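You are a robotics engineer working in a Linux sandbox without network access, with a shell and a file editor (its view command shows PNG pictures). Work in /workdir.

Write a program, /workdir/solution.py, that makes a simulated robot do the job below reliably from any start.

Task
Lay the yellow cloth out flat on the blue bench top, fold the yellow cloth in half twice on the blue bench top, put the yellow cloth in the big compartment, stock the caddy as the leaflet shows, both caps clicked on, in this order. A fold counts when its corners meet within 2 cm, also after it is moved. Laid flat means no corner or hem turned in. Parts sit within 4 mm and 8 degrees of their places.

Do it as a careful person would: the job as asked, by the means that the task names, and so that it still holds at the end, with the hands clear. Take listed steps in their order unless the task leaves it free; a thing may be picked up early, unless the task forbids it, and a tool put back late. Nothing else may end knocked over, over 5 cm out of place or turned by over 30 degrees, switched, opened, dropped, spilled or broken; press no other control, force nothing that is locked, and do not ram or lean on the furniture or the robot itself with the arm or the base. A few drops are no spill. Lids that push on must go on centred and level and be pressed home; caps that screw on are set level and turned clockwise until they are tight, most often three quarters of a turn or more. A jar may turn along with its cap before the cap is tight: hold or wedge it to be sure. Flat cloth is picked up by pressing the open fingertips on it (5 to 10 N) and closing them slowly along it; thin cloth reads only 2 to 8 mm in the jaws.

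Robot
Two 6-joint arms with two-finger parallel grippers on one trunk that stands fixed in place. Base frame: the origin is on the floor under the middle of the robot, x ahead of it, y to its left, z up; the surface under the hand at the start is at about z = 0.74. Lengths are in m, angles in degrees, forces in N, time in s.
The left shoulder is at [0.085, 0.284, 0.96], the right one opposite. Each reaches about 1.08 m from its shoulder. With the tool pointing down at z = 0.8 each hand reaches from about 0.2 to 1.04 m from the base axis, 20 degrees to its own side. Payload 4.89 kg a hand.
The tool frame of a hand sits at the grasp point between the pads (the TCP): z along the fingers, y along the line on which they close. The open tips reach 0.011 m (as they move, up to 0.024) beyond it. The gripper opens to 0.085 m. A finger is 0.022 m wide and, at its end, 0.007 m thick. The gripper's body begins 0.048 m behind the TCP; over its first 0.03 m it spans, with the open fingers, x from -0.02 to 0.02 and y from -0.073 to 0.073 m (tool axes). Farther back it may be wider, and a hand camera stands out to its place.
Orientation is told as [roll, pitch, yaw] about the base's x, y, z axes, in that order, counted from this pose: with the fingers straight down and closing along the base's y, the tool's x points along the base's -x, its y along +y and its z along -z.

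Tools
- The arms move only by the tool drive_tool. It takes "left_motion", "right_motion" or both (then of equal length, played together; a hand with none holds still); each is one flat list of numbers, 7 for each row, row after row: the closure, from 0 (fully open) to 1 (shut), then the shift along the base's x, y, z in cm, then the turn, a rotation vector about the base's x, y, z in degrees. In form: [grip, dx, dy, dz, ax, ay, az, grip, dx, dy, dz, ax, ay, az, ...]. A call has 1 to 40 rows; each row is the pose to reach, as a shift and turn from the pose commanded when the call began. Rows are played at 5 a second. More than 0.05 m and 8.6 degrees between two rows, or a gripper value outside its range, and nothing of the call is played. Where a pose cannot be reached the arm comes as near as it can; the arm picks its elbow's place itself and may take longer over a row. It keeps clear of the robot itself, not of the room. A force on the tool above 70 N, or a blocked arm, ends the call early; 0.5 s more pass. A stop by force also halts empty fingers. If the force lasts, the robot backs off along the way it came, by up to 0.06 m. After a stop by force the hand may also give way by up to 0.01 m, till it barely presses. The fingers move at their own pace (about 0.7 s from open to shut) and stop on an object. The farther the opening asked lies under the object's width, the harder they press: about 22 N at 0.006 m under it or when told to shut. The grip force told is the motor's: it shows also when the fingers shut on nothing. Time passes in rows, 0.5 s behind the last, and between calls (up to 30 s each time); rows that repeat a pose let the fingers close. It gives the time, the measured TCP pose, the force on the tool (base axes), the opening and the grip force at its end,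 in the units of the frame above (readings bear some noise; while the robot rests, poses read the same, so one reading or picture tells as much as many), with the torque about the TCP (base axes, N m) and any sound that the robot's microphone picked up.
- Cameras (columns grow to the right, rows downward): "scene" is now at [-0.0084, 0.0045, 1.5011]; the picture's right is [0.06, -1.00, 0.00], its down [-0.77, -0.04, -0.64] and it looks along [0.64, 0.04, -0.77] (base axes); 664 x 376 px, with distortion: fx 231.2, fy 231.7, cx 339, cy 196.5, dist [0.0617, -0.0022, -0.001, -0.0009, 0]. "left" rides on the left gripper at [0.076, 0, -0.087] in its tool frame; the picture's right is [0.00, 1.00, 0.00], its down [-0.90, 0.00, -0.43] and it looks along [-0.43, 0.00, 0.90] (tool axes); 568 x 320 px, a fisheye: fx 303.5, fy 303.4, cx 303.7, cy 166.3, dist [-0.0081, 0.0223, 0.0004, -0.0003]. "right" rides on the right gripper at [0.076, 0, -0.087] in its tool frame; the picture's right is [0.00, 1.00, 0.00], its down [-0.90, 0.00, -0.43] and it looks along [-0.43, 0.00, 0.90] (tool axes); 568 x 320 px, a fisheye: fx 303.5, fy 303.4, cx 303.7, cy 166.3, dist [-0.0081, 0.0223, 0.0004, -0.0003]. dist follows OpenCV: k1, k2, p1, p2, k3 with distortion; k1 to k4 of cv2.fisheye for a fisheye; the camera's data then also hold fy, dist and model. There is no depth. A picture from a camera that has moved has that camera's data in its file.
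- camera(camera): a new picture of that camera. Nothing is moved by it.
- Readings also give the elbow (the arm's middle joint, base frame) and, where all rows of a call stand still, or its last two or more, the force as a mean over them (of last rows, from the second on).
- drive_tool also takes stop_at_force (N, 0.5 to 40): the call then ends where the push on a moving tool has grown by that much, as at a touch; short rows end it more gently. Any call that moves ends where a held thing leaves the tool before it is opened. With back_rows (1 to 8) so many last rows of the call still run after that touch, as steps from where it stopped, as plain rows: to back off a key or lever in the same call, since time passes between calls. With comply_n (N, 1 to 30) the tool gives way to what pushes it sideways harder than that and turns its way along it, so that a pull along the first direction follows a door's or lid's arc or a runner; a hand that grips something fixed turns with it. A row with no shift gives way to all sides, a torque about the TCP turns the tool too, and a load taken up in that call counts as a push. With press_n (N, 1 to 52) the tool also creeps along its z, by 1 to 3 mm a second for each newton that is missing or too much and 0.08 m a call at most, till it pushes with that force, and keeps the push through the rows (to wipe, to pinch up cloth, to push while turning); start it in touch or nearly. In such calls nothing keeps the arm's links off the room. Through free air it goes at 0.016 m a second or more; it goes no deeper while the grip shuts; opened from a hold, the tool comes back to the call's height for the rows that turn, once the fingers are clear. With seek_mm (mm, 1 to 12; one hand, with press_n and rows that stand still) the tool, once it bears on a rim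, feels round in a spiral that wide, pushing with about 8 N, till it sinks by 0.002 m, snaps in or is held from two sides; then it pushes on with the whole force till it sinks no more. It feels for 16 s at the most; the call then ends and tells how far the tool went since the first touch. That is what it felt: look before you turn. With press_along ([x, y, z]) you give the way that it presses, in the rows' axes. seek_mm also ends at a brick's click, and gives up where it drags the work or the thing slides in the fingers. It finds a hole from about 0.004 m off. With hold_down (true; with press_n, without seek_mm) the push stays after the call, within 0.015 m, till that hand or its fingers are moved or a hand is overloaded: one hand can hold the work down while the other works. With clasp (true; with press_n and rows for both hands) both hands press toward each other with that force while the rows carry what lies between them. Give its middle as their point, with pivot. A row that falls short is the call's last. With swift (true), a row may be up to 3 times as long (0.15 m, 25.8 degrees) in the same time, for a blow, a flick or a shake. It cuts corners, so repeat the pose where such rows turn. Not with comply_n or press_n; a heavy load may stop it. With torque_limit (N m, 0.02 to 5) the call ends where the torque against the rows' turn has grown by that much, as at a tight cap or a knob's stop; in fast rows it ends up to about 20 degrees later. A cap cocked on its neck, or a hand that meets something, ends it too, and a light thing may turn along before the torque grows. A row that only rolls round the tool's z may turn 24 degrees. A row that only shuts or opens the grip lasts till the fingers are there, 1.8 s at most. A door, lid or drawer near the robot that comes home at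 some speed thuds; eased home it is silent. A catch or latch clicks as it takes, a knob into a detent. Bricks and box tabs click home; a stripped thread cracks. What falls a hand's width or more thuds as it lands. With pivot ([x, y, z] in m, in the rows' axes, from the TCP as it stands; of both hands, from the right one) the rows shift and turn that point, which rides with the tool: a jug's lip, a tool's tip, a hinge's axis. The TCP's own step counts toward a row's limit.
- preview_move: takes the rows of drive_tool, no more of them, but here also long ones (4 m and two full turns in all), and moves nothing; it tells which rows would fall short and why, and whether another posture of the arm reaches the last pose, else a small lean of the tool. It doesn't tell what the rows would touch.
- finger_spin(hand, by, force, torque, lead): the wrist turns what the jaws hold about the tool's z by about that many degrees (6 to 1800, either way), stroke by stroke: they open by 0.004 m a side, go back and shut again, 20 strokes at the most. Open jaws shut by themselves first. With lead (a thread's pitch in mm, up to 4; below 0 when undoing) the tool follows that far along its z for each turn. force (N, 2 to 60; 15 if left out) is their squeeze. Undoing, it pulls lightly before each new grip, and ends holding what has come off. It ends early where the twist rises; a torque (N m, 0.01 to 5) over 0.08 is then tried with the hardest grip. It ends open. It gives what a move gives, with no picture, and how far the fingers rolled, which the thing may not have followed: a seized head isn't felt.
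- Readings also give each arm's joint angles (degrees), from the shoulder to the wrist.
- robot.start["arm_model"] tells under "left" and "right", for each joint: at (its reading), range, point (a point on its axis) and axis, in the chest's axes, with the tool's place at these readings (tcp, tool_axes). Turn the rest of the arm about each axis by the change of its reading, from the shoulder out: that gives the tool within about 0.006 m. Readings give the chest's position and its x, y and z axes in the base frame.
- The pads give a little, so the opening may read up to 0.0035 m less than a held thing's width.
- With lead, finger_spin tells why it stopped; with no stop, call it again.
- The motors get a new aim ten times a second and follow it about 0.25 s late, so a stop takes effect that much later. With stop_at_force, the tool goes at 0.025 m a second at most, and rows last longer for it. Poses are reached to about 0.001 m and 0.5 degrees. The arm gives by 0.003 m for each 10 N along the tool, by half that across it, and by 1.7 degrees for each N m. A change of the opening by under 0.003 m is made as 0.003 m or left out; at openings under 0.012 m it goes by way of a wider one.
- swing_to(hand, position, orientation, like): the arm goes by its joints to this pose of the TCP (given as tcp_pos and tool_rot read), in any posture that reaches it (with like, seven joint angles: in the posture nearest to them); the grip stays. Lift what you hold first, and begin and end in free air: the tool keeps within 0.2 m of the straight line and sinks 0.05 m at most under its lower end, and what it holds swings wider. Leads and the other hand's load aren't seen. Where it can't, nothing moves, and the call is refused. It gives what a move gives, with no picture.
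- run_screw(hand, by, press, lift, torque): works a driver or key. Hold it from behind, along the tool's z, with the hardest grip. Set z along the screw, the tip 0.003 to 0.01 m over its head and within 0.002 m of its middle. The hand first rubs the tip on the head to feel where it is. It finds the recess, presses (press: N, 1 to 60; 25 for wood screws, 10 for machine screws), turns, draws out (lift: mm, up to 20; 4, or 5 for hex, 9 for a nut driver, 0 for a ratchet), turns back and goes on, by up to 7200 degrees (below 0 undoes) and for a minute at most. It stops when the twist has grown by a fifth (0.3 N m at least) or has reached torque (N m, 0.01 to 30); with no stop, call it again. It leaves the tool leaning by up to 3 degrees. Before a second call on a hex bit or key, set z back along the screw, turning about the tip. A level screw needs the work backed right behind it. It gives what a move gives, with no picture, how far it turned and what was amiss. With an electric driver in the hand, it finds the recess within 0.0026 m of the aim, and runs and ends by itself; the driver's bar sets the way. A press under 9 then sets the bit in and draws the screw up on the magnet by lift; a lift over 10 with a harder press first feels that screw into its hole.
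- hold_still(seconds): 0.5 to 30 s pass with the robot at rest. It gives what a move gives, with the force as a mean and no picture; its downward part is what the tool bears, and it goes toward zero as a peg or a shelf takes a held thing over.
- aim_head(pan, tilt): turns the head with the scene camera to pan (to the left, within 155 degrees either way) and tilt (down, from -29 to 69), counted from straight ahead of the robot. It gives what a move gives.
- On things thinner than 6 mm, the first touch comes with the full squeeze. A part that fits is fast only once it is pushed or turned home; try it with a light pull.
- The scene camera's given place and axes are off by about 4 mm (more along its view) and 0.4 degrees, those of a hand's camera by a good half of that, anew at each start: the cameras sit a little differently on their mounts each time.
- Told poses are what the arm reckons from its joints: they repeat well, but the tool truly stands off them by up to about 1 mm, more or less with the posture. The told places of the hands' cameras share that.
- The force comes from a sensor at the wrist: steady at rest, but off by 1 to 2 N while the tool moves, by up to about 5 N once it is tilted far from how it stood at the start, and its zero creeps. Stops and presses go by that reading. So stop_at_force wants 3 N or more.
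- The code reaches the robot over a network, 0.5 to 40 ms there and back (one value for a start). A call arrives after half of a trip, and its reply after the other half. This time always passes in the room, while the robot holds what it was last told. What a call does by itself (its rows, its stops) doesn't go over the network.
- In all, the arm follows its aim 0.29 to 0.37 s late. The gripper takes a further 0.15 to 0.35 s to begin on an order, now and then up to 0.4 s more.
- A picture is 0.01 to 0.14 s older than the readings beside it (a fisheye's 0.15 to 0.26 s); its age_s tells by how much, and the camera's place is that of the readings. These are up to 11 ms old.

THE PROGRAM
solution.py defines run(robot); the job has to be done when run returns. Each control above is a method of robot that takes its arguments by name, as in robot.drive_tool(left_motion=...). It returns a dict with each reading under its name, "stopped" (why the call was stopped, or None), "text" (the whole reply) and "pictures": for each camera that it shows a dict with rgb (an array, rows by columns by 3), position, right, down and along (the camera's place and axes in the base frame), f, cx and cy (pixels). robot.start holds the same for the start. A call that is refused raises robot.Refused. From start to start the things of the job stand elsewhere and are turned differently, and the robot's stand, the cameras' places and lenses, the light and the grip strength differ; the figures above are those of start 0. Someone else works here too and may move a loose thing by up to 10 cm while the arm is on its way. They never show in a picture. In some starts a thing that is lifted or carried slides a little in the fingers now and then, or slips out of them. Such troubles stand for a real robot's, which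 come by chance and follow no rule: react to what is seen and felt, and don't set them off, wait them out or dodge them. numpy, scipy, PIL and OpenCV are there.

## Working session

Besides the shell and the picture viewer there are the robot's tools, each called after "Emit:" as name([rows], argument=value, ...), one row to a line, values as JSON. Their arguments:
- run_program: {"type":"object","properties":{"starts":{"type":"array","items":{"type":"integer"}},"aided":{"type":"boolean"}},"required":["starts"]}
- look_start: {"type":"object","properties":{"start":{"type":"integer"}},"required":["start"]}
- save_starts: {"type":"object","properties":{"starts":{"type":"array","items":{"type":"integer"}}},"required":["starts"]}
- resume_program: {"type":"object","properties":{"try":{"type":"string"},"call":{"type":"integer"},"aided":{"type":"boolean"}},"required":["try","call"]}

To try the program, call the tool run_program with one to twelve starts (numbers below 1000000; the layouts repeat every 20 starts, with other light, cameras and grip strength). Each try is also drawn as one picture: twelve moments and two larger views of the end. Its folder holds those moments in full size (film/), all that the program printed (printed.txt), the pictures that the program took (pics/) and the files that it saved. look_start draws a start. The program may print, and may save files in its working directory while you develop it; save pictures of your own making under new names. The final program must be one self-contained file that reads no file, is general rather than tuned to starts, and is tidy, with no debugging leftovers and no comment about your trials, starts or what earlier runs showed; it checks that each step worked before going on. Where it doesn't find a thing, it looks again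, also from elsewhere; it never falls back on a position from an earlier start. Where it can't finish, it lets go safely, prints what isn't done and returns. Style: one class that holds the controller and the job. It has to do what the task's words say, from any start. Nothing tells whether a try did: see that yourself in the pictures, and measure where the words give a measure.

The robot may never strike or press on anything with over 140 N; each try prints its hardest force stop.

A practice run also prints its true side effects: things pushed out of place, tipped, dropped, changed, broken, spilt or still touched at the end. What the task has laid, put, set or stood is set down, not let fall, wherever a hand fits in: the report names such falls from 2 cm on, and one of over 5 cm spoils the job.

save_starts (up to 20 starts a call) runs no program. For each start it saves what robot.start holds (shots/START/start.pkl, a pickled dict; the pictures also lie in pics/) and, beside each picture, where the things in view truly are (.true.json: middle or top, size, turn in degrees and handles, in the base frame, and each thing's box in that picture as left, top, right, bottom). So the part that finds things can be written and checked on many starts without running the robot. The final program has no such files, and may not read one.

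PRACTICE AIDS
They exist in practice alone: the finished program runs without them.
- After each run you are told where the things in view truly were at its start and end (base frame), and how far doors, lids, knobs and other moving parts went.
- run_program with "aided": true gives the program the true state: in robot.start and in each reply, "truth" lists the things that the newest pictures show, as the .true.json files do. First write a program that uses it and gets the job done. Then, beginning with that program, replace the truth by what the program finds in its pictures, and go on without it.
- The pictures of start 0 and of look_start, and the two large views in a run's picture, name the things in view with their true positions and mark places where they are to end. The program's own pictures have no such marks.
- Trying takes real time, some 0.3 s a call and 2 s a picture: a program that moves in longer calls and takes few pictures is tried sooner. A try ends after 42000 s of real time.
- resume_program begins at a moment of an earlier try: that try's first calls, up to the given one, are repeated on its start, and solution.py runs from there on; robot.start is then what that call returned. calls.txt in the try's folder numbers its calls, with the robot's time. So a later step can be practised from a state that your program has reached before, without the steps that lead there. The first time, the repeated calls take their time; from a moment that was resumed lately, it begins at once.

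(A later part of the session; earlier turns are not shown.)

View /workdir/tmp/a.png

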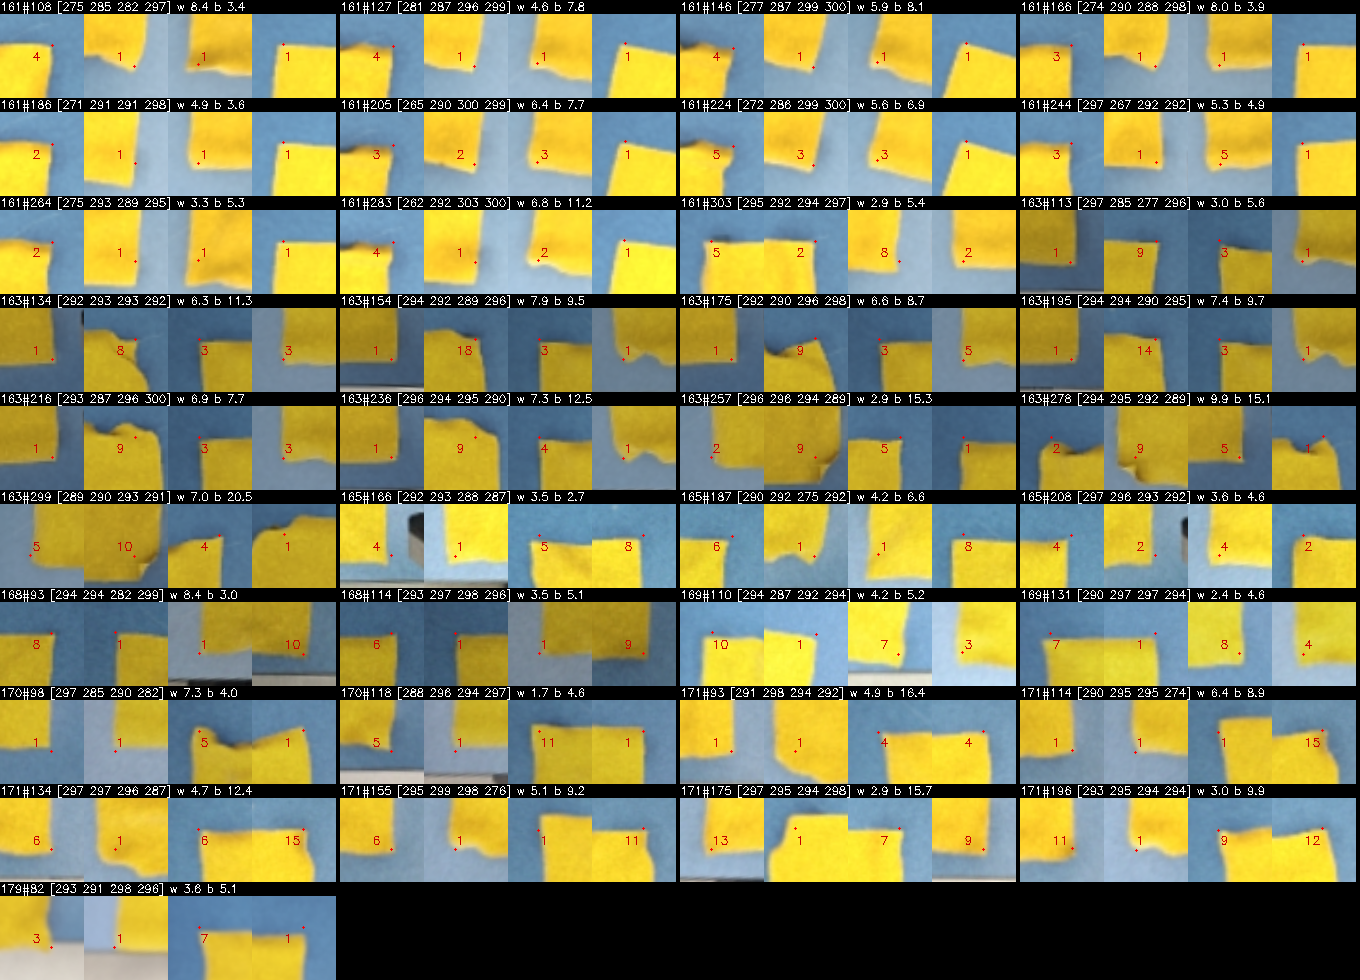

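```bash
cd /workdir; ls; wc -l src/*; cat src/50_cloth*
```

```text
__pycache__
build.sh
dev
pics
runs
shots
solution.py
src
start0
tmp
    98 src/00_head.py
   277 src/10_geom.py
   203 src/20_clothvis.py
   104 src/25_caddyvis.py
   161 src/30_parts.py
   140 src/40_motion.py
   554 src/50_cloth.py
   299 src/60_stock.py
    34 src/80_job.py
     4 src/90_main.py
  1874 total

    # ------------------------------------------------------------ looking at the cloth

    def spot_cloth(self, view):
        """The cloth's middle and breadth, roughly, in one picture."""
        mask = cloth_mask(from_above(view, self.free_grid, BENCH_Z + 0.005), self.free_grid.step)
        if mask.sum() * self.free_grid.step ** 2 < 0.003:
            return None
        points = self.free_grid.xy[mask]
        return (points.min(0) + points.max(0)) / 2, float(np.ptp(points, axis=0).max())

    def search_cloth(self):
        """Look for the cloth with the head, then with each hand."""
        self.park(*HANDS)
        found = self.spot_cloth(self.look("scene"))
        for hand, x in itertools.product(HANDS[::-1], (0.45, 0.7)):
            found = found or self.spot_cloth(self.view_from(hand, np.array([x, 0.25 * SIDE[hand]]), 0.4))
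        return found

    def view_cloth(self, aside):
        """A picture from straight above, a little to one side, with the left hand out of the way."""
        centre, breadth = self.cloth_at
        height = float(np.clip(1.6 * breadth, SURVEY_HEIGHT, 0.5))
        rot = leaned(yawed(-90), way(90), CAMERA_TILT)
        pos = xyz(centre + height * np.array([aside, -0.21]), BENCH_Z + height) - rot.apply(CAMERA_AT)
        goals = {"right": (pos, within_reach("right", pos, rot), 0.0)}
        if self.pos["left"][1] < centre[1] + 0.35:
            goals["left"] = np.array([0.45, centre[1] + 0.45, 1.05]), yawed(0), 0.0
        self.travel(goals, 0.9)
        return self.look("right")

    def survey_cloth(self):
        """The cloth as two pictures show it; looks again from elsewhere if it isn't where it was left."""
        for _ in range(4):
            self.cloth_at = self.cloth_at or self.search_cloth()
            if self.cloth_at is None:
                return None
            first, (centre, breadth) = self.view_cloth(-0.16), self.cloth_at
            self.cloth_at = self.spot_cloth(first)
            if self.cloth_at and abs(self.cloth_at[0][1] - centre[1]) + (self.cloth_at[1] - breadth) / 2 < 0.045:
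                cloth = see_cloth([first, self.view_cloth(0.16)], self.cloth_at[0])
                if cloth:
                    return cloth
        return None

    def choose_zone(self):
        """The middle of a free piece of bench, near the robot, to lay the cloth on."""
        grid = self.free_grid
        self.free = ndimage.binary_closing(self.free, iterations=3)
        for pose in self.parts.values():
            self.free &= np.linalg.norm(grid.xy - pose[0][:2], axis=-1) > 0.04
        overhung = self.free | np.roll(self.free, -round(0.03 / grid.step), 0)
        margin = ndimage.distance_transform_cdt(np.pad(overhung, 1))[1:-1, 1:-1] * grid.step - CLOTH / 2
        worth = np.minimum(margin, 0.085) - 0.25 * np.linalg.norm(grid.xy, axis=-1)
        best = np.unravel_index(np.argmax(worth), grid.shape)
        self.zone = grid.xy[best]
        self.bench_edge = grid.xy[np.flatnonzero(~self.free[:best[0], best[1]]).max(initial=0), best[1], 0] + 0.014
        self.feel_edge()
        return margin[best] > 0

    def feel_edge(self):
        """Find the bench's near edge more exactly, by touching it with the right hand's shut fingers."""
        start = np.array([self.bench_edge - 0.036, -0.16, BENCH_Z + TIP - 0.008])
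        self.travel({"right": (start + 0.02 * UP, yawed(0), 1.0)}, 0.9)
        if self.move("right", start, step=0.004, stop_at_force=4):
            self.move("right", start + [0.04, 0, 0], step=0.0013, stop_at_force=3)
            if self.reading["stopped"]:
                self.bench_edge = self.measured("right")[0][0] + 0.011
        self.follow({"right": (start,)}, {"right": (start + 0.08 * UP,)}, step=0.02)

    # ------------------------------------------------------------ handling the cloth

    def tip_of(self, hand):
        return self.pos[hand] - TIP * self.rot[hand].apply(UP)

    def has_cloth(self, hand):
        return self.grip[hand] == 1.0 and self.gap(hand) > 0.0007

    def pinch_turns(self, grasps, turn=0.0, gather=0.0):
        """For {hand: (spot, closing direction, opening)}, rotations that keep the hands clear, also when they have
        slid together by a length and after a turn."""
        obstacles, choices, middle = self.obstacles(), {}, np.mean([spot for spot, _, _ in grasps.values()], 0)
        for hand, (spot, closing, opening) in grasps.items():
            tip, choices[hand] = xyz(spot, self.floor_at(spot) + 0.004), []
            near = obstacles[np.linalg.norm(obstacles[:, :2] - spot, axis=1) < 0.25]
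            for flip, pitch in itertools.product((-90, 90), (0, -6, 6, -12, 12, -20, 20, -27, 27)):
                wanted = yawed(heading(closing) + flip) * pitched(pitch)
                pos, rot = tips_at(hand, tip, wanted)
                wrist = wrap(heading(closing) + flip - arm_heading(hand, pos))
                cost = (pitch / 25) ** 2 + math.degrees((rot * wanted.inv()).magnitude()) / 8 + abs(wrist) / 1000
                if max(abs(wrist), abs(wrist + turn)) < 150 and (
                        len(near) == 0 or hand_clearance(near, pos, rot, opening) > 0.006):
                    choices[hand].append((cost, pos + xyz(gather * unit(middle - spot), 0), rot, opening))
        best = (3.0, None)
        for chosen in itertools.product(*choices.values()):
            cost = sum(choice[0] for choice in chosen)
            if len(chosen) == 2 and cost < best[0]:
                room = min(hand_clearance(hand_points(*a[1:], 4), *b[1:]) for a, b in (chosen, chosen[::-1]))
                cost += 40 * max(0.034 - room, 0) + 3 * (room < 0.009)
            if cost < best[0]:
                best = cost, {hand: choice[2] for hand, choice in zip(grasps, chosen)}
        return best[1]

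    def pinch_pose(self, grasp, rot, up, layers, gap=None):
        """The pose of a hand over its grasp. At a side of several layers it leans, so that the outer finger
        sweeps the bench while the inner one stays where it pins them."""
        spot, outward, opening = grasp
        floor, gap = self.floor_at(spot) + up, gap or opening
        if not layers:
            return xyz(spot, floor) + TIP * rot.apply(UP), rot
        lean = leaned(yawed(0), -outward, math.degrees(math.atan2(layers * (CLOTH_THICK + 0.0003), opening)))
        pin = xyz(spot - outward * opening / 2, floor + layers * CLOTH_THICK)
        return pin + lean.apply(xyz(outward * gap / 2, 0) + tip_reach(gap) * rot.apply(UP)), lean * rot

    def closing_rows(self, hand, grasp, rot, layers, slide):
        """Rows that slide a hand from where it stands and shut it; on several layers it shuts step by step instead."""
        opening, shares = grasp[2], (0, 0, 0, 0.5, 1, 1) if slide.any() else (0, 0)
        rows = [(closure(opening), self.pos[hand] + share * slide, self.rot[hand]) for share in shares]
        if not layers:
            return rows + [(1.0, *rows[-1][1:])] * 2
        gaps = np.linspace(opening, 0.0145, math.floor((opening - 0.0145) / 0.0032) + 1)
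        asked = list(np.repeat(gaps[1:], 2)) + [0] * 4
        reached = list(np.linspace(opening, gaps[-1], 2 * len(gaps) - 1)) + [0.01, 0.006, 0.006]
        return rows + [(closure(ask), *self.pinch_pose(grasp, rot, 0, layers, gap)) for ask, gap in zip(asked, reached)]

    def pinch(self, grasps, rots, unmoved=None, gather=0.0, layers=0):
        """Press the open hands on the cloth, slide them toward each other by a length, shut them and lift them a little.

        With a survey given, the hands shut only if the cloth still lies as surveyed."""
        middle = np.mean([spot for spot, _, _ in grasps.values()], 0)
        slides = {hand: xyz(gather * unit(middle - spot), 0) for hand, (spot, _, _) in grasps.items()}
        lifts = {hand: xyz(-END_EASE * bool(layers) * outward, 0.025) for hand, (_, outward, _) in grasps.items()}

        def station(hands, up, opening=True):
            return {hand: (*self.pinch_pose(grasps[hand], rots[hand], up, layers), closure(grasps[hand][2]) if opening else None)
                    for hand in hands}

        if not self.travel(station(grasps, 0.05), 0.9):
            return False
        empty = list(grasps)
        for attempt in range(2):
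            self.follow(station(empty, 0.015), step=0.02)
            if not self.follow(station(empty, 0.0025 if layers else 0.004), step=0.005):
                break
            if unmoved and not attempt and any(has_moved(unmoved, self.look(hand), grasps[hand][0]) for hand in empty):
                break
            self.drive({hand: self.closing_rows(hand, grasps[hand], rots[hand], layers, slides[hand]) for hand in empty},
                       press_n=7 + 2 * attempt, press_along=[0, 0, -1])
            self.follow({hand: (self.tip_of(hand) + lifts[hand] + TIP * rots[hand].apply(UP), rots[hand]) for hand in empty},
                        step=0.012)
            empty = [hand for hand in grasps if not self.has_cloth(hand)]
            if not empty:
                return True
            self.follow(station(empty, 0.025))
        self.follow(station(grasps, 0.01, opening=False), step=0.012)
        self.let_go(grasps)
        return False

    def let_go(self, hands, opening=0.04):
        """Open the hands and lift them clear; cloth that is still held up is first brought down on the free bench."""
        tips = {hand: self.tip_of(hand) for hand in hands}
        if any(self.has_cloth(hand) and (tip[2] > BENCH_Z + 0.04 or tip[0] < self.bench_edge + 0.03) for hand, tip in tips.items()):
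            shift = xyz(self.zone - np.mean(list(tips.values()), 0)[:2], 0)
            self.carry(*({hand: tips_at(hand, xyz(tip + share * shift, max(tip[2], 0.9)), self.rot[hand])
                          for hand, tip in tips.items()} for share in (0, 1)))
            self.carry({hand: tips_at(hand, xyz(self.tip_of(hand), BENCH_Z + 0.015), self.rot[hand]) for hand in hands})
        self.open_and_leave(hands, opening)

    def open_and_leave(self, hands, opening, onward=(0, 0)):
        self.follow({hand: (None, None, closure(opening)) for hand in hands})
        self.follow(*({hand: tips_at(hand, self.tip_of(hand) + xyz(onward, up), self.rot[hand]) for hand in hands}
                      for up in (0.01, 0.06)), step=0.015)

    def carry(self, *stations, step=0.03):
        """Follow stations with the cloth; if a hand loses it on the way, go on with the other."""
        for station in [None] + [stations[-1]] * 2:
            if self.follow(*(stations if station is None else [station]), step=step):
                return True
            if max(np.linalg.norm(self.force(hand)) for hand in stations[0]) > 15:
                break
        return False

    def swing_cloth(self, middle, line, height):
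        """Lift the held cloth and take both hands, as one, to a middle, with the left toward a heading."""
        tips, rots = {hand: self.tip_of(hand) for hand in HANDS}, dict(self.rot)
        start = (tips["left"] + tips["right"]) / 2
        turn = wrap(line - heading(tips["left"] - tips["right"]))
        stations = []
        for share in np.linspace(0, 1, 5):
            z = min(height, start[2] + 0.13 + 1.5 * share * (height - start[2]))
            centre, rot = xyz(start + share * (xyz(middle, 0) - start), z), yawed(share * turn)
            stations.append({hand: tips_at(hand, centre + xyz(rot.apply(tips[hand] - start), 0), rot * rots[hand])
                             for hand in HANDS})
        return self.carry(*stations), {hand: yawed(turn) * rots[hand] for hand in HANDS}

    def pull_taut(self):
        """Draw the hands apart till the cloth between them is straight."""
        line = unit(self.tip_of("left") - self.tip_of("right"))
        more = line * (0.37 - dist(self.tip_of("left"), self.tip_of("right"))) / 2
        self.follow({hand: (self.pos[hand] + SIDE[hand] * more,) for hand in HANDS}, step=0.0013, stop_at_force=3)
        tension = max((self.force("right") - self.force("left")) @ line / 2, 0)
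        self.follow({hand: (self.pos[hand] - SIDE[hand] * line * (0.001 + 0.0005 * tension),) for hand in HANDS})

    def lay_down(self, stations, step):
        """Lower the hanging cloth while drawing it forward, so that it trails flat behind the hands."""
        return self.carry(stations[0]) and self.carry(*stations[1:], step=step)

    def over_edge(self, end):
        """Where the cloth waits, still over the bench, before it is drawn over the near edge to a place."""
        return np.array([self.bench_edge + 0.12, end[1]])

    def edge_stations(self, ends, rots, forward, height):
        """The way out past the bench's near edge, down, and on to the hands' ends; the edge smooths what trails over it.
        Where the left wrist would meet the right arm out there, the hands lean more and keep to the left."""
        back = np.mean([end[0] for end in ends.values()]) - self.bench_edge
        for lean, aside in ((10, 0.0), (30, 0.0), (30, 0.015), (30, 0.03), (30, 0.05), (30, 0.075)):
            out = (back + 0.06, height, lean), (back + 0.06, 0.04, 30), (back, 0.018, 30)
            if self.can_follow(lay_stations(ends, rots, forward, out, aside - 0.008)):
                break
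        onward = (max(back - 0.15, 0.015), 0.015, 0), (0, 0.013, 0)
        return lay_stations(ends, rots, forward, out, aside) + lay_stations(ends, rots, forward, onward)

    def pair_ends(self, middle, line):
        half = way(line) * dist(self.tip_of("left")[:2], self.tip_of("right")[:2]) / 2
        return {hand: middle + SIDE[hand] * half for hand in HANDS}

    # ------------------------------------------------------------ laying the cloth flat

    def point_grasp(self, cloth, corner):
        """A pinch across a pointed place, short of its tip, where both fingers find cloth."""
        closing = across(corner.inward)
        for depth in np.arange(0.016 + 0.014 * (corner.odds > 0.2), 0.045, 0.002):
            spot = corner.at + depth * corner.inward
            if read_map(cloth.grid, cloth.mask, [spot + 0.024 * closing, spot - 0.024 * closing]).min() > 0.5:
                return spot, closing, 0.045
        return corner.at + 0.028 * corner.inward, closing, 0.06

    def hem_grasp(self, cloth, corner, other, outward):
        """A pinch across a straight piece of hem, near a corner but clear of its tip; None if there is no such piece."""
        line = unit(other - corner)
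        along, out = (cloth.edge - corner) @ line, (cloth.edge - corner) @ outward
        for inset in np.arange(0.03, 0.075, 0.006):
            hem = out[(np.abs(out) < 0.04) & (np.abs(along - inset) < 0.011)]
< truncated lines 267-331 >
...AY_BY_HEM if by_hem else LAY_BY_POINTS
        back, up, _ = path[0]
        end = self.zone + forward * (CLOTH / 2 - HEM_BITE)
        lifted, rots = self.swing_cloth(self.over_edge(end) if forward[0] > 0 else end - back * forward, 90, BENCH_Z + up)
        if lifted and all(map(self.has_cloth, HANDS)):
            self.pull_taut()
        ends = self.pair_ends(end, 90)
        if forward[0] < 0:
            stations = lay_stations(ends, rots, forward, path)
        elif all(map(self.has_cloth, HANDS)):
            stations = self.edge_stations(ends, rots, forward, up) + lay_stations(ends, rots, forward, path[-1:])
        else:
            stations = lay_stations(ends, rots, forward, ((end[0] - self.over_edge(end)[0], up, 0),) + path[-2:])
        laid = lifted and self.lay_down(stations, 0.02)
        self.let_go(HANDS, 0.045)
        if laid and by_hem:
            self.iron({hand: (self.tip_of(hand)[:2] + 0.008 * forward, 0.042 * forward + [0, 0.004 * SIDE[hand]])
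                       for hand in HANDS}, dict(self.rot))
        self.cloth_at, self.laid_toward = (self.zone, CLOTH + 0.03), forward

    def shake_out(self, cloth, tried):
        """Lift the cloth by one place with one hand and draw it out on the free piece of bench."""
        corners = sorted(cloth.corners, key=lambda corner: sum(dist(corner.at, spot) < 0.04 for spot in tried) - corner.odds)
        for corner in corners:
            hand = "right" if corner.at[1] < self.zone[1] + 0.3 else "left"
            grasps = {hand: self.point_grasp(cloth, corner)}
            rots = self.pinch_turns(grasps)
            if rots:
                break
        else:
            return
        tried.append(corner.at)
        self.park(*(other for other in HANDS if other != hand))
        if self.pinch(grasps, rots):
            self.carry({hand: tips_at(hand, xyz(self.tip_of(hand), BENCH_Z + 0.46), rots[hand])})
            self.lay_down(lay_stations({hand: self.zone - [0.13, 0]}, rots, way(180), LAY_BY_ONE_POINT), 0.02)
            self.let_go([hand])
            self.cloth_at, self.laid_toward = (self.zone + [0.05, 0], 0.4), np.zeros(2)
            tried.clear()

    def lay_flat(self):
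        """Spread the cloth again and again till it lies flat, or as flat as it will; gives its survey."""
        tried, widest, stalls, finishes = [], 0.0, 0, 0
        for _ in range(LAYS):
            cloth = self.survey_cloth()
            if cloth is None or (self.zone is None and not self.choose_zone()):
                return None
            if is_flat(cloth, min(finishes, CURLED) if finishes < 9 else DOG_EARED):
                return cloth
            crosswise = cloth.spread < min(widest + 0.03, 0.93)
            stalls = 0 if cloth.spread > min(widest + 0.06, 0.72) else stalls + 1
            widest = max(widest, cloth.spread)
            plan = self.choose_hold(cloth, tried, crosswise, finishes > 0) if stalls < 3 else None
            if plan is None:
                self.shake_out(cloth, tried)
                widest, stalls = 0.0, 0
            elif self.pinch(*plan[:2], gather=0.0 if plan[3] else GATHER):
                self.spread_out(*plan[2:])
                finishes += cloth.spread > 0.93
                tried.clear()
            else:
                tried += [spot for spot, _, _ in plan[0].values()]
        return None

    # ------------------------------------------------------------ folding and stowing the cloth

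    def overhang_spot(self):
        """Where the halved cloth's open corner is to overhang, so that the scooping hand keeps clear of the parts."""
        obstacles = self.obstacles()
        for aside in (0.11, 0.09, 0.07, 0.05):
            hem = np.array([self.bench_edge - SCOOP_TRACK, self.zone[1] + aside])
            if arm_clearance(obstacles, "right", *hem_scoop(hem)[1]["right"][:2], FULL_OPENING) > 0.012:
                break
        return np.array([self.bench_edge - OVERHANG, hem[1]])

    def fold_once(self, cloth):
        """Lift the cloth by the middles of its left and right side, and draw it on over the bench's edge so that
        the halves lie on each other."""
        corners = corners_from(cloth, way(90))
        middles = corners[:2].mean(0), corners[2:].mean(0)
        line, forward = unit(middles[0] - middles[1]), way(STRIP_HEADING - 90)
        grasps = {hand: (middle - SIDE[hand] * 0.015 * line + 0.001 * across(line), across(line), 0.045)
                  for hand, middle in zip(HANDS, middles)}
        rots = self.pinch_turns(grasps, wrap(STRIP_HEADING - heading(line)))
        if not (rots and self.pinch(grasps, rots, cloth)):
            return
        end, height = self.overhang_spot() - CLOTH / 2 * way(STRIP_HEADING) + TRAIL * forward, CLOTH / 2 + 0.03
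        lifted, rots = self.swing_cloth(self.over_edge(end), STRIP_HEADING, BENCH_Z + height)
        if lifted and all(map(self.has_cloth, HANDS)) and self.lay_down(
                self.edge_stations(self.pair_ends(end, STRIP_HEADING), rots, forward, height), 0.012):
            self.open_and_leave(HANDS, 0.026, 0.025 * forward)
        else:
            self.let_go(HANDS)
        self.cloth_at = end - 0.06 * forward, CLOTH

    def scoop(self, hem):
        """Take both layers of an overhanging corner by their faces; tells if the right hand has them."""
        path = hem_scoop(hem)
        if not (self.travel(path[0], 0.9) and self.follow(*path[1:], step=0.005, stop_at_force=8)):
            return False
        self.follow(*hem_scoop(hem, (0.07, 0.058, 0.046, 0.035, 0.025, 0.015, 0.015, 0, 0), HEM_SCOOP[-1:]), step=0.02)
        return self.gap("right") > 1.6 * CLOTH_THICK

    def unscoop(self, hem):
        self.follow(*hem_scoop(hem, (0, 0.04, 0.04), HEM_SCOOP[-1:]), *hem_scoop(hem, (0.04,), HEM_SCOOP[:1]), step=0.01)

    def fold_again(self, cloth):
        """Take the halved cloth by both corners of its left end, and lay them on those of its right end.

        That end may be drawn along a little, so the hands look at it again before they come down."""
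        crease = corners_from(cloth, way(90))[[0, 3]]
        outward = unit(crease[0] - crease[1])
        near = across(outward)
        ends = {hand: reach_of(cloth, crease.mean(0) + inset * near, outward, 0.008) for hand, inset in (("left", 0.016), ("right", 0.105))}
        goals = {hand: reach_of(cloth, crease.mean(0) + inset * near, -outward, 0.008) for hand, inset in (("left", 0.016), ("right", 0.125))}
        open_side = reach_of(cloth, goals["right"] + 0.022 * outward, near, 0.004)
        hem = crossing(ends["right"], near, np.array([self.bench_edge - SCOOP_TRACK, 0]), way(90))
        grasps = {"left": (ends["left"] + (END_OPENING / 2 - END_BITE) * outward, outward, END_OPENING)}
        rots = {hand: yawed(heading(outward) + 90 * SIDE[hand]) for hand in HANDS}
        self.travel({"left": (xyz(crease[0] + [0.06, 0.2], 1.0), rots["left"])}, 1.0)
        scooped = self.scoop(hem)
        starts = {"right": self.tip_of("right")[:2]}
        upright = tips_at("right", xyz(starts["right"] - 0.016 * outward - 0.003 * near, BENCH_Z + 0.012), leaned(rots["right"], -near, 4))
        if not (scooped and self.follow({"right": upright}) and self.pinch(grasps, rots, layers=2)):
            self.park("left")
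            self.unscoop(hem)
            return
        starts["left"] = self.tip_of("left")[:2] + END_EASE * outward
        spans = {hand: (2 * starts[hand] - ends[hand] - goals[hand]) @ outward * outward + 0.002 * (outward + near)
                 for hand in HANDS}

        def arc(stations, drifts):
            for share, up, roll, lean in stations:
                turned = {"left": leaned(rots["left"], near, lean), "right": leaned(rots["right"], outward, roll)}
                yield {hand: tips_at(hand, xyz(starts[hand] - share * spans[hand] + drifts[hand],
                                               BENCH_Z + up + 0.012 * abs(rot.apply([0, 1, 0])[2])), rot) for hand, rot in turned.items()}

        carried = self.carry(*arc(FOLD_ARC[:-1], dict.fromkeys(HANDS, 0.0)), step=0.012)
        if carried:
            views = {hand: self.look(hand) for hand in HANDS}
            aside = drift_seen(views["right"], open_side, near)
            drifts = {hand: drift_seen(views[hand], goals[hand], -outward) + aside for hand in HANDS}
            carried = self.carry(*arc(FOLD_ARC[-2:], drifts), step=0.012)
        if carried:
            self.open_and_leave(HANDS, 0.024, -0.035 * outward)
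        else:
            self.let_go(HANDS)
        self.cloth_at = crease[1] + CLOTH / 4 * (outward + near), 0.2

    def plan_scoop(self, corners, fold, facing, pinning):
        """How far to slide the folded cloth for the near corner of its outer fold to overhang the bench's edge, and how far
        the left hand is to lean there, so that its arm keeps off the parts, the body and the right arm. None if it can't."""
        obstacles, room = self.obstacles(), (self.caddy[:2] - fold) @ across(self.far_side()) - CADDY_HALF[0] - 0.17
        for lean, aside in sorted(itertools.product((38, 31), 0.025 * np.arange(-3, 6)), key=lambda c: abs(c[1]) - 0.008 * c[0]):
            shift = np.array([min(self.bench_edge - 0.026 - corners[1][0], 0), aside])
            path = fold_scoop(np.array([self.bench_edge - SCOOP_TRACK, corners[1][1] + aside]), fold + shift, facing, lean)
            pinned = {"right": (pinning[0] + xyz(shift, 0), pinning[1])}
            fits = aside < room if aside > 0 else aside == 0 or read_map(self.free_grid, self.free, corners[3] + shift) > 0.5
            if (fits and min(arm_clearance(obstacles, "left", *station["left"][:2], 0.05) for station in path) > 0.015
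                    and self.can_follow([{**station, **pinned} for station in self.route(path[0], 0.85) + path])):
                return shift, lean
        return None

    def take_by_fold(self, cloth):
        """Take all layers of the folded cloth by their faces, at the middle of its outer fold; gives the way it faces, or None.

        The right hand presses on the cloth, slides it to the bench's edge and holds it down, while the left one scoops it."""
        corners = corners_from(cloth, way(90))
        along = unit(corners[0] - corners[1])
        facing = across(along)
        fold = reach_of(cloth, corners.mean(0), facing)
        hover, near, pinning = ((*tips_at("right", xyz(fold - 0.09 * facing + 0.02 * along, BENCH_Z + up),
                                          leaned(yawed(heading(facing)), facing, 22)), closure(0.04)) for up in (0.04, 0.009, 0.004))
        plan = self.travel({"left": PARKED["left"], "right": hover}, 0.9) and self.plan_scoop(corners, fold, facing, pinning)
        if not plan:
            return None
        shift, lean = plan
        self.follow({"right": near}, step=0.006)
        shares = [0, 0, 0, *np.linspace(0, 1, 2 + int(np.linalg.norm(shift) / 0.0037)), 1]
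        self.drive({"right": [(near[2], near[0] + share * xyz(shift, 0), near[1]) for share in shares]},
                   press_n=6, press_along=[0, 0, -1], hold_down=True)
        fold = fold + shift
        self.cloth_at = fold - CLOTH / 4 * facing, 0.2
        if self.travel({"left": lower_tip_at(xyz(fold + 0.014 * facing, BENCH_Z + 0.03), scooping(facing, lean), 0.045)}, 0.85):
            fold = fold + drift_seen(self.look("left"), fold, facing)
            corner = crossing(fold, along, np.array([self.bench_edge - SCOOP_TRACK, 0]), way(90))
            bite, rot = xyz(fold + [0, FOLD_SCOOP[-1][0]], BENCH_Z + 0.011), scooping(facing, lean)
            if self.follow(*fold_scoop(corner, fold, facing, lean), step=0.005):
                self.follow(*({"left": lower_tip_at(bite, rot, gap)} for gap in (0.035, 0.025, 0.015, 0.015, 0, 0)), step=0.02)
        held = self.has_cloth("left") and self.gap("left") > 1.6 * CLOTH_THICK
        if not held:
            self.follow({"left": (None, None, closure(0.045))}, {"left": (self.pos["left"] + xyz(0.04 * facing, 0.03),)}, step=0.01)
        self.move("right", self.pos["right"] + 0.05 * UP, step=0.01)
        self.park("right")
        return facing if held else None

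    def stow(self, cloth):
        """Draw the folded cloth by its outer fold over the caddy's wall into the big compartment.

        It is never hung up, for its inner layers would slide out."""
        facing, lead = self.take_by_fold(cloth), across(self.far_side())
        if facing is None:
            return
        start, wall, middle = self.tip_of("left")[:2], self.caddy[:2] - CADDY_HALF[0] * lead, placed(self.caddy, COMPARTMENT_AT)
        first, last = start - AXLE * facing, wall - (AXLE + 0.06) * lead
        track = bezier(first, first + 0.05 * facing, last - 0.06 * lead, last, count=24)
        ways = np.vstack([facing, unit(track[2:] - track[:-2]), lead])
        bend = track + AXLE * ways
        heights = np.interp((wall - bend) @ lead, (0.06, 0.14), (CADDY_RIM + 0.035, BENCH_Z + 0.02))
        tips = [*np.c_[bend, heights], xyz(wall + 0.05 * lead, CADDY_RIM + 0.03), xyz(middle - 0.03 * lead, CADDY_RIM + 0.015),
                xyz(middle + 0.04 * lead, CADDY_FLOOR + 0.018), xyz(middle + 0.06 * lead, CADDY_FLOOR + 0.01)]
        if self.carry(*({"left": tips_at("left", tip, yawed(heading(forward) - 90))}
                        for tip, forward in itertools.zip_longest(tips, ways, fillvalue=lead)), step=0.012):
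            self.open_and_leave(["left"], 0.024)
        else:
            self.let_go(["left"])
        self.cloth_at = middle, 0.2

    def is_stowed(self, cloth):
        inside = np.abs(seen_from(self.caddy, cloth.edge) - COMPARTMENT_AT).max() < COMPARTMENT_HALF + 0.008
        return inside and is_quartered(cloth, raised=0.019)

    def work_on(self, cloth, step, was_ready, is_done):
        """Do a step on the cloth, again if it left the cloth as it was; gives the survey that shows it done, or None."""
        for _ in range(4):
            step(cloth)
            cloth = self.survey_cloth()
            if cloth and is_done(cloth):
                return cloth
            if not (cloth and was_ready(cloth)):
                break
        return None

    def put_cloth_away(self):
        """Lay the cloth flat, fold it twice and stow it, from the beginning again if a step fails; gives what isn't done."""
        steps = {"folding the cloth once": (self.fold_once, lambda cloth: is_flat(cloth, DOG_EARED), is_halved),
                 "folding it again": (self.fold_again, is_halved, is_quartered),
                 "putting it in the big compartment": (self.stow, is_quartered, self.is_stowed)}
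        for _ in range(3):
            cloth = flat = self.lay_flat()
            undone = [] if flat and is_flat(flat, CURLED) else ["laying the cloth flat"]
            for name, step in steps.items():
                cloth = cloth and self.work_on(cloth, *step)
                undone += [] if cloth else [name]
            if cloth or not flat:
                break
        return undone
```

```bash
cd /workdir; sed -n 255,335p src/50_cloth.py; cat src/00_head.py
```

```text
            ends = [SimpleNamespace(at=at, odds=max(corner.odds * (dist(corner.at, at) < 0.015) for corner in cloth.corners))
                    for at in cloth.quad.corners]
            sides = [(*pair, k) for k in range(4) for pair in itertools.permutations((ends[k], ends[(k + 1) % 4]))]
        for a, b, side in sides + [(a, b, None) for a, b in itertools.permutations(cloth.corners, 2)]:
            apart, hem, line, is_side = dist(a.at, b.at), runs_along(cloth, a.at, b.at), unit(a.at - b.at), side is not None
            if apart < 0.14 or line[1] < -0.25:
                continue
            outward = across(line) * np.sign(across(line) @ (a.at - cloth.centre))
            worth = (a.odds + 0.06 + 0.3 * is_side) * (b.odds + 0.06 + 0.3 * is_side) * (1 + 2 * hem ** 2)
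            worth *= 0.15 + math.exp(-((CLOTH - apart) / 0.05) ** 2) if cloth.spread > 0.6 else min(apart, 0.24)
            worth *= (0.05 if apart > 1.05 * CLOTH else 1) * (1 + 0.3 * line[1] + 0.1 * line[0])
            worth *= 4 ** -(hem * outward @ self.laid_toward) * (0.1 + line[0] ** 2 if crosswise else 1)
            if is_side and cloth.spread > 0.93 and stubborn and cloth.quad.blunt.max() > 0.009:
                worth *= 1 if (np.argmax(cloth.quad.blunt) - side) % 4 < 2 else 60 if outward @ across(line) < 0 else 20
            elif is_side and cloth.spread > 0.93:
                worth *= math.exp((CLOTH - cloth.quad.sides[[side - 1, side - 3]].min()) / 0.006)
            worth *= 0.4 ** sum(dist(corner.at, spot) < 0.04 for corner in (a, b) for spot in tried)
            grasps = [self.hem_grasp(cloth, one.at, other.at, outward) for one, other in ((a, b), (b, a))]
            true_hem = hem > 0.9 and abs(apart / CLOTH - 0.97) < 0.06 and min(a.odds, b.odds) > 0.25
            if all(grasps) and (true_hem or is_side and hem > 0.7 and 0.8 < apart / CLOTH < 1.06):
                yield worth * (10 if cloth.spread > 0.72 else 1.5), grasps, outward, True
            elif not is_side:
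                yield worth, [self.point_grasp(cloth, corner) for corner in (a, b)], outward, False

    def choose_hold(self, cloth, tried, crosswise, stubborn):
        """The best hold within reach: grasps, rotations, which way to lay the cloth the same side up, and if it is a hem.

        A hold that is crosswise to the last one opens the folds which that one kept."""
        holds = sorted(self.cloth_holds(cloth, tried, crosswise, stubborn), key=lambda hold: -hold[0])
        for _, (left, right), outward, by_hem in holds[:10]:
            grasps, turn = {"left": left, "right": right}, wrap(90 - heading(left[0] - right[0]))
            on_bench = read_map(self.free_grid, self.free, [left[0], right[0]]).min() > 0.5
            rots = on_bench and self.pinch_turns(grasps, turn, 0.0 if by_hem else GATHER)
            if not rots:
                continue
            poses = {hand: self.pinch_pose(grasps[hand], rots[hand], 0, 0) for hand in HANDS}
            slide = xyz(unit(right[0] - left[0]), 0) * (0.0 if by_hem else GATHER + 0.008)
            slid = {hand: (pos + SIDE[hand] * slide, rot) for hand, (pos, rot) in poses.items()}
            if self.can_follow(self.route(poses, 0.9) + [slid]):
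                return grasps, rots, way(0 if way(heading(outward) + turn)[0] > 0 else 180), by_hem
        return None

    def iron(self, strokes, rots):
        """Press the shut fingertips lightly on the cloth and stroke it out, for {hand: (start, stroke)}."""
        self.follow(*({hand: (*tips_at(hand, xyz(start, BENCH_Z + up), rots[hand]), 1.0) for hand, (start, _) in strokes.items()}
                      for up in (0.04, 0.03, 0.004)), step=0.012)
        self.drive({hand: [(1.0, self.pos[hand] + share * xyz(stroke, 0), self.rot[hand])
                           for share in (0, 0, 0, 0, 0.25, 0.5, 0.75, 1)] for hand, (_, stroke) in strokes.items()},
                   press_n=4, press_along=[0, 0, -1])
        self.follow({hand: (self.pos[hand] + 0.06 * UP,) for hand in strokes}, step=0.02)

    def spread_out(self, forward, by_hem):
        """Hang the pinched cloth between the hands and lay it on the free piece of bench, the held side leading."""
        path = LAY_BY_HEM if by_hem else LAY_BY_POINTS
        back, up, _ = path[0]
        end = self.zone + forward * (CLOTH / 2 - HEM_BITE)
        lifted, rots = self.swing_cloth(self.over_edge(end) if forward[0] > 0 else end - back * forward, 90, BENCH_Z + up)
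        if lifted and all(map(self.has_cloth, HANDS)):
            self.pull_taut()
        ends = self.pair_ends(end, 90)
        if forward[0] < 0:
            stations = lay_stations(ends, rots, forward, path)
        elif all(map(self.has_cloth, HANDS)):
            stations = self.edge_stations(ends, rots, forward, up) + lay_stations(ends, rots, forward, path[-1:])
        else:
            stations = lay_stations(ends, rots, forward, ((end[0] - self.over_edge(end)[0], up, 0),) + path[-2:])
        laid = lifted and self.lay_down(stations, 0.02)
        self.let_go(HANDS, 0.045)
        if laid and by_hem:
            self.iron({hand: (self.tip_of(hand)[:2] + 0.008 * forward, 0.042 * forward + [0, 0.004 * SIDE[hand]])
                       for hand in HANDS}, dict(self.rot))
        self.cloth_at, self.laid_toward = (self.zone, CLOTH + 0.03), forward

    def shake_out(self, cloth, tried):
        """Lift the cloth by one place with one hand and draw it out on the free piece of bench."""
        corners = sorted(cloth.corners, key=lambda corner: sum(dist(corner.at, spot) < 0.04 for spot in tried) - corner.odds)
        for corner in corners:
            hand = "right" if corner.at[1] < self.zone[1] + 0.3 else "left"
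            grasps = {hand: self.point_grasp(cloth, corner)}
            rots = self.pinch_turns(grasps)
            if rots:
"""Lay out, fold and stow the yellow cloth, then stock the cleaning caddy."""
import itertools
import math
from types import SimpleNamespace

import cv2
import numpy as np
from scipy import ndimage, optimize
from scipy.spatial.transform import Rotation

HANDS = ("left", "right")
SIDE = {"left": 1, "right": -1}
UP = np.array([0.0, 0.0, 1.0])
BENCH_Z = 0.74

# The robot.
ARM_BASE = {"left": np.array([0.06, 0.42, 0.96]), "right": np.array([0.06, -0.42, 0.96])}
ARM_LENGTH, WRIST_ASIDE, WRIST_LINK, WRIST_RADIUS, TOOL_LENGTH = 0.817, 0.134, 0.1, 0.05, 0.242
FULL_OPENING = 0.085
TIP = 0.024                                      # shut fingertips beyond the TCP
CAMERA_AT = np.array([-0.076, 0.0, 0.087])       # from the TCP of a hand that points down
CAMERA_TILT = 25.4
PARKED = {hand: (np.array([0.42, 0.6 * SIDE[hand], 1.05]), Rotation.identity(), 0.0) for hand in HANDS}
CALIBRATION_STANDS = {"left": ((0.18, 0), (0.15, -80), (0.15, 80), (0.32, 0)), "right": ((0.18, 60), (0.32, 0), (0.2, -20))}

# The cloth.
CLOTH, CLOTH_THICK = 0.295, 0.00105
HEM_BITE = 0.035                                 # how much cloth a pinch at a single hem takes
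GATHER = 0.012                                   # slack that each hand makes before two pinches at pointed places
END_OPENING, END_BITE = 0.034, 0.027             # a pinch at the end of the halved cloth, and how much it takes
END_EASE = 0.012                                 # how far that pinch gives way as it lifts, so as not to drag the cloth
STRIP_HEADING, OVERHANG = 100, 0.030             # the halved cloth lies askew, one open corner out over the bench's edge
TRAIL = 0.131                                    # how far its open side ends behind the fingertips that draw it
SCOOP_TRACK = 0.017                              # how far a lower fingertip that goes in under a corner keeps from the edge
AXLE = 0.13                                      # how far behind the fingertips the folded cloth turns when it is drawn
LAYS = 24                                        # tries at laying it flat
CURLED, DOG_EARED = 4, 10                        # leeways for a cloth that is flat but for curled tips, or for a turned corner
SURVEY_HEIGHT = 0.33                             # the least height from which it is looked at

# Ways of laying the held cloth down: how far the fingertips are before their goal, how high, and how they lean back.
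LAY_BY_POINTS = ((0.38, 0.32, 0), (0.38, 0.294, 0), (0.282, 0.27, 0), (0.13, 0.122, 0), (0.015, 0.015, 0), (0, 0.009, 0))
LAY_BY_HEM = ((0.315, 0.295, 0), (0.315, 0.269, 0), (0.257, 0.245, 0), (0.119, 0.111, 0), (0.015, 0.015, 0), (0, 0.005, 0))
LAY_BY_ONE_POINT = ((0.42, 0.43, 0), (0.39, 0.38, 0), (0.18, 0.17, 0), (0, 0.009, 0))
# Ways of a lower fingertip down past an overhanging corner, in under it and up: how far it is left of the cloth's side, how high.
HEM_SCOOP = ((0.014, 0.04), (0.014, -0.044), (-0.024, -0.044), (-0.024, -0.017), (-0.03, 0.002))
FOLD_SCOOP = ((0.012, 0.03), (0.012, -0.02), (-0.013, -0.02), (-0.013, 0.007))
# The arc of the second fold: the share of the way, the fingertips' height, how far the right hand has rolled over,
# and how far the left one leans to let the right wrist pass.
FOLD_ARC = ((0.1, 0.04, 0, 6), (0.25, 0.085, 0, 12), (0.5, 0.108, 4, 14), (0.77, 0.075, 20, 10), (0.9, 0.036, 32, 4), (1, 0.009, 38, 0))

# The caddy. Its own axes run from its middle toward the insert, and to the left of that.
CADDY_HALF, CADDY_RIM, CADDY_FLOOR = (0.16, 0.1), 0.773, 0.748
INSERT_AT, INSERT_HALF, INSERT_TOP = (0.0975, 0.0), (0.0565, 0.094), 0.77
COMPARTMENT_AT, COMPARTMENT_HALF = (-0.059, 0.0), 0.094
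HOLES = {"dust puffer": (0.128, 0.06, 0.01512), "spray bottle": (0.072, 0.06, 0.01714),
         "swab tube": (0.128, 0.0, 0.01212), "key brush": (0.072, 0.0, 0.01212), "gel pot": (0.1, -0.062, 0.02507)}
TRAY_HALF, TRAY_RIM, TRAY_FLOOR = (0.18, 0.045), 0.752, 0.744


# Colours as the logarithms of red over green, blue over green and brightness (the insert has 180): means, spreads.
COLOURS = {
    "red": ((1.25, -0.04, 5.1), (0.35, 0.15, 0.6)), "black": ((0.0, 0.0, 3.75), (0.2, 0.12, 0.35)),
    "blue": ((-0.42, 0.57, 4.9), (0.17, 0.13, 0.7)), "sky": ((-0.42, 0.22, 5.05), (0.25, 0.15, 0.45)),
    "white": ((0.0, -0.01, 5.5), (0.08, 0.08, 0.45)), "purple": ((0.42, 0.66, 4.9), (0.18, 0.2, 0.7)),
    "orange": ((0.47, -0.86, 5.5), (0.15, 0.25, 0.5)), "green": ((-0.28, -0.21, 4.25), (0.16, 0.16, 0.4)),
    "brown": ((0.13, -0.085, 4.4), (0.06, 0.06, 0.3)), "steel": ((0.0, -0.02, 4.5), (0.12, 0.1, 0.5)),
}


def round_part(profile, rims, bands, mark, grip, squeeze=6, lean=0):
    """A turned part, in mm: (height, radius) pairs, its sharp rims, where its colours end, its most telling spot,
    the height at which it is held with how far the fingers reach past that, and how they squeeze and lean."""
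    heights, radii = np.array(profile, float).T / 1000
    return SimpleNamespace(
        heights=heights, radii=radii, height=heights[-1], rims=np.array(rims) / 1000, bands=bands,
        mark=mark / 1000, colour=next(name for top, name in bands if top >= mark),
        grip=grip[0] / 1000, depth=grip[1] / 1000, width=2 * np.interp(grip[0] / 1000, heights, radii),
        squeeze=squeeze / 1000, lean=lean)


# In the leaflet's order.
PARTS = {
    "dust puffer": round_part(
        [(0, 14), (25, 14), (32, 17.7), (40, 21), (50, 22.5), (60, 21), (68, 16.7), (74, 10.5), (77, 5.5), (82, 5), (112, 2)],
        [0], [(77, "red"), (112, "black")], mark=50, grip=(50, 14), squeeze=12, lean=28),
    "spray bottle": round_part(
        [(0, 16), (70, 16), (75, 14.3), (78, 11.5), (81, 11.5), (81.1, 9), (89, 9), (89.1, 6), (100, 6)],
        [0], [(78, "sky"), (100, "white")], mark=88, grip=(54, 10)),
    "spray cap": round_part([(0, 11), (24, 11)], [0, 24], [(24, "blue")], mark=15, grip=(18, 11)),
    "swab tube": round_part([(0, 11), (70, 11), (70.1, 9.7), (79, 9.7)], [0], [(79, "white")], mark=72, grip=(52, 10)),
    "key brush": round_part(
        [(0, 10.7), (48, 10.7), (49, 10), (60, 10), (76, 13), (81, 11.5), (83, 8)],
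        [0], [(48, "green"), (59, "steel"), (83, "brown")], mark=74, grip=(42, 11)),
    "tube cap": round_part([(0, 12), (16, 12)], [0, 16], [(16, "purple")], mark=11, grip=(11, 7)),
    "gel pot": round_part(
        [(0, 24), (30, 24), (30.1, 25), (44, 25)], [0, 30.1, 44], [(30, "steel"), (44, "orange")], mark=40, grip=(36, 7)),
}
CAP_SEATS = {"spray cap": ("spray bottle", 0.081), "tube cap": ("swab tube", 0.071)}
```

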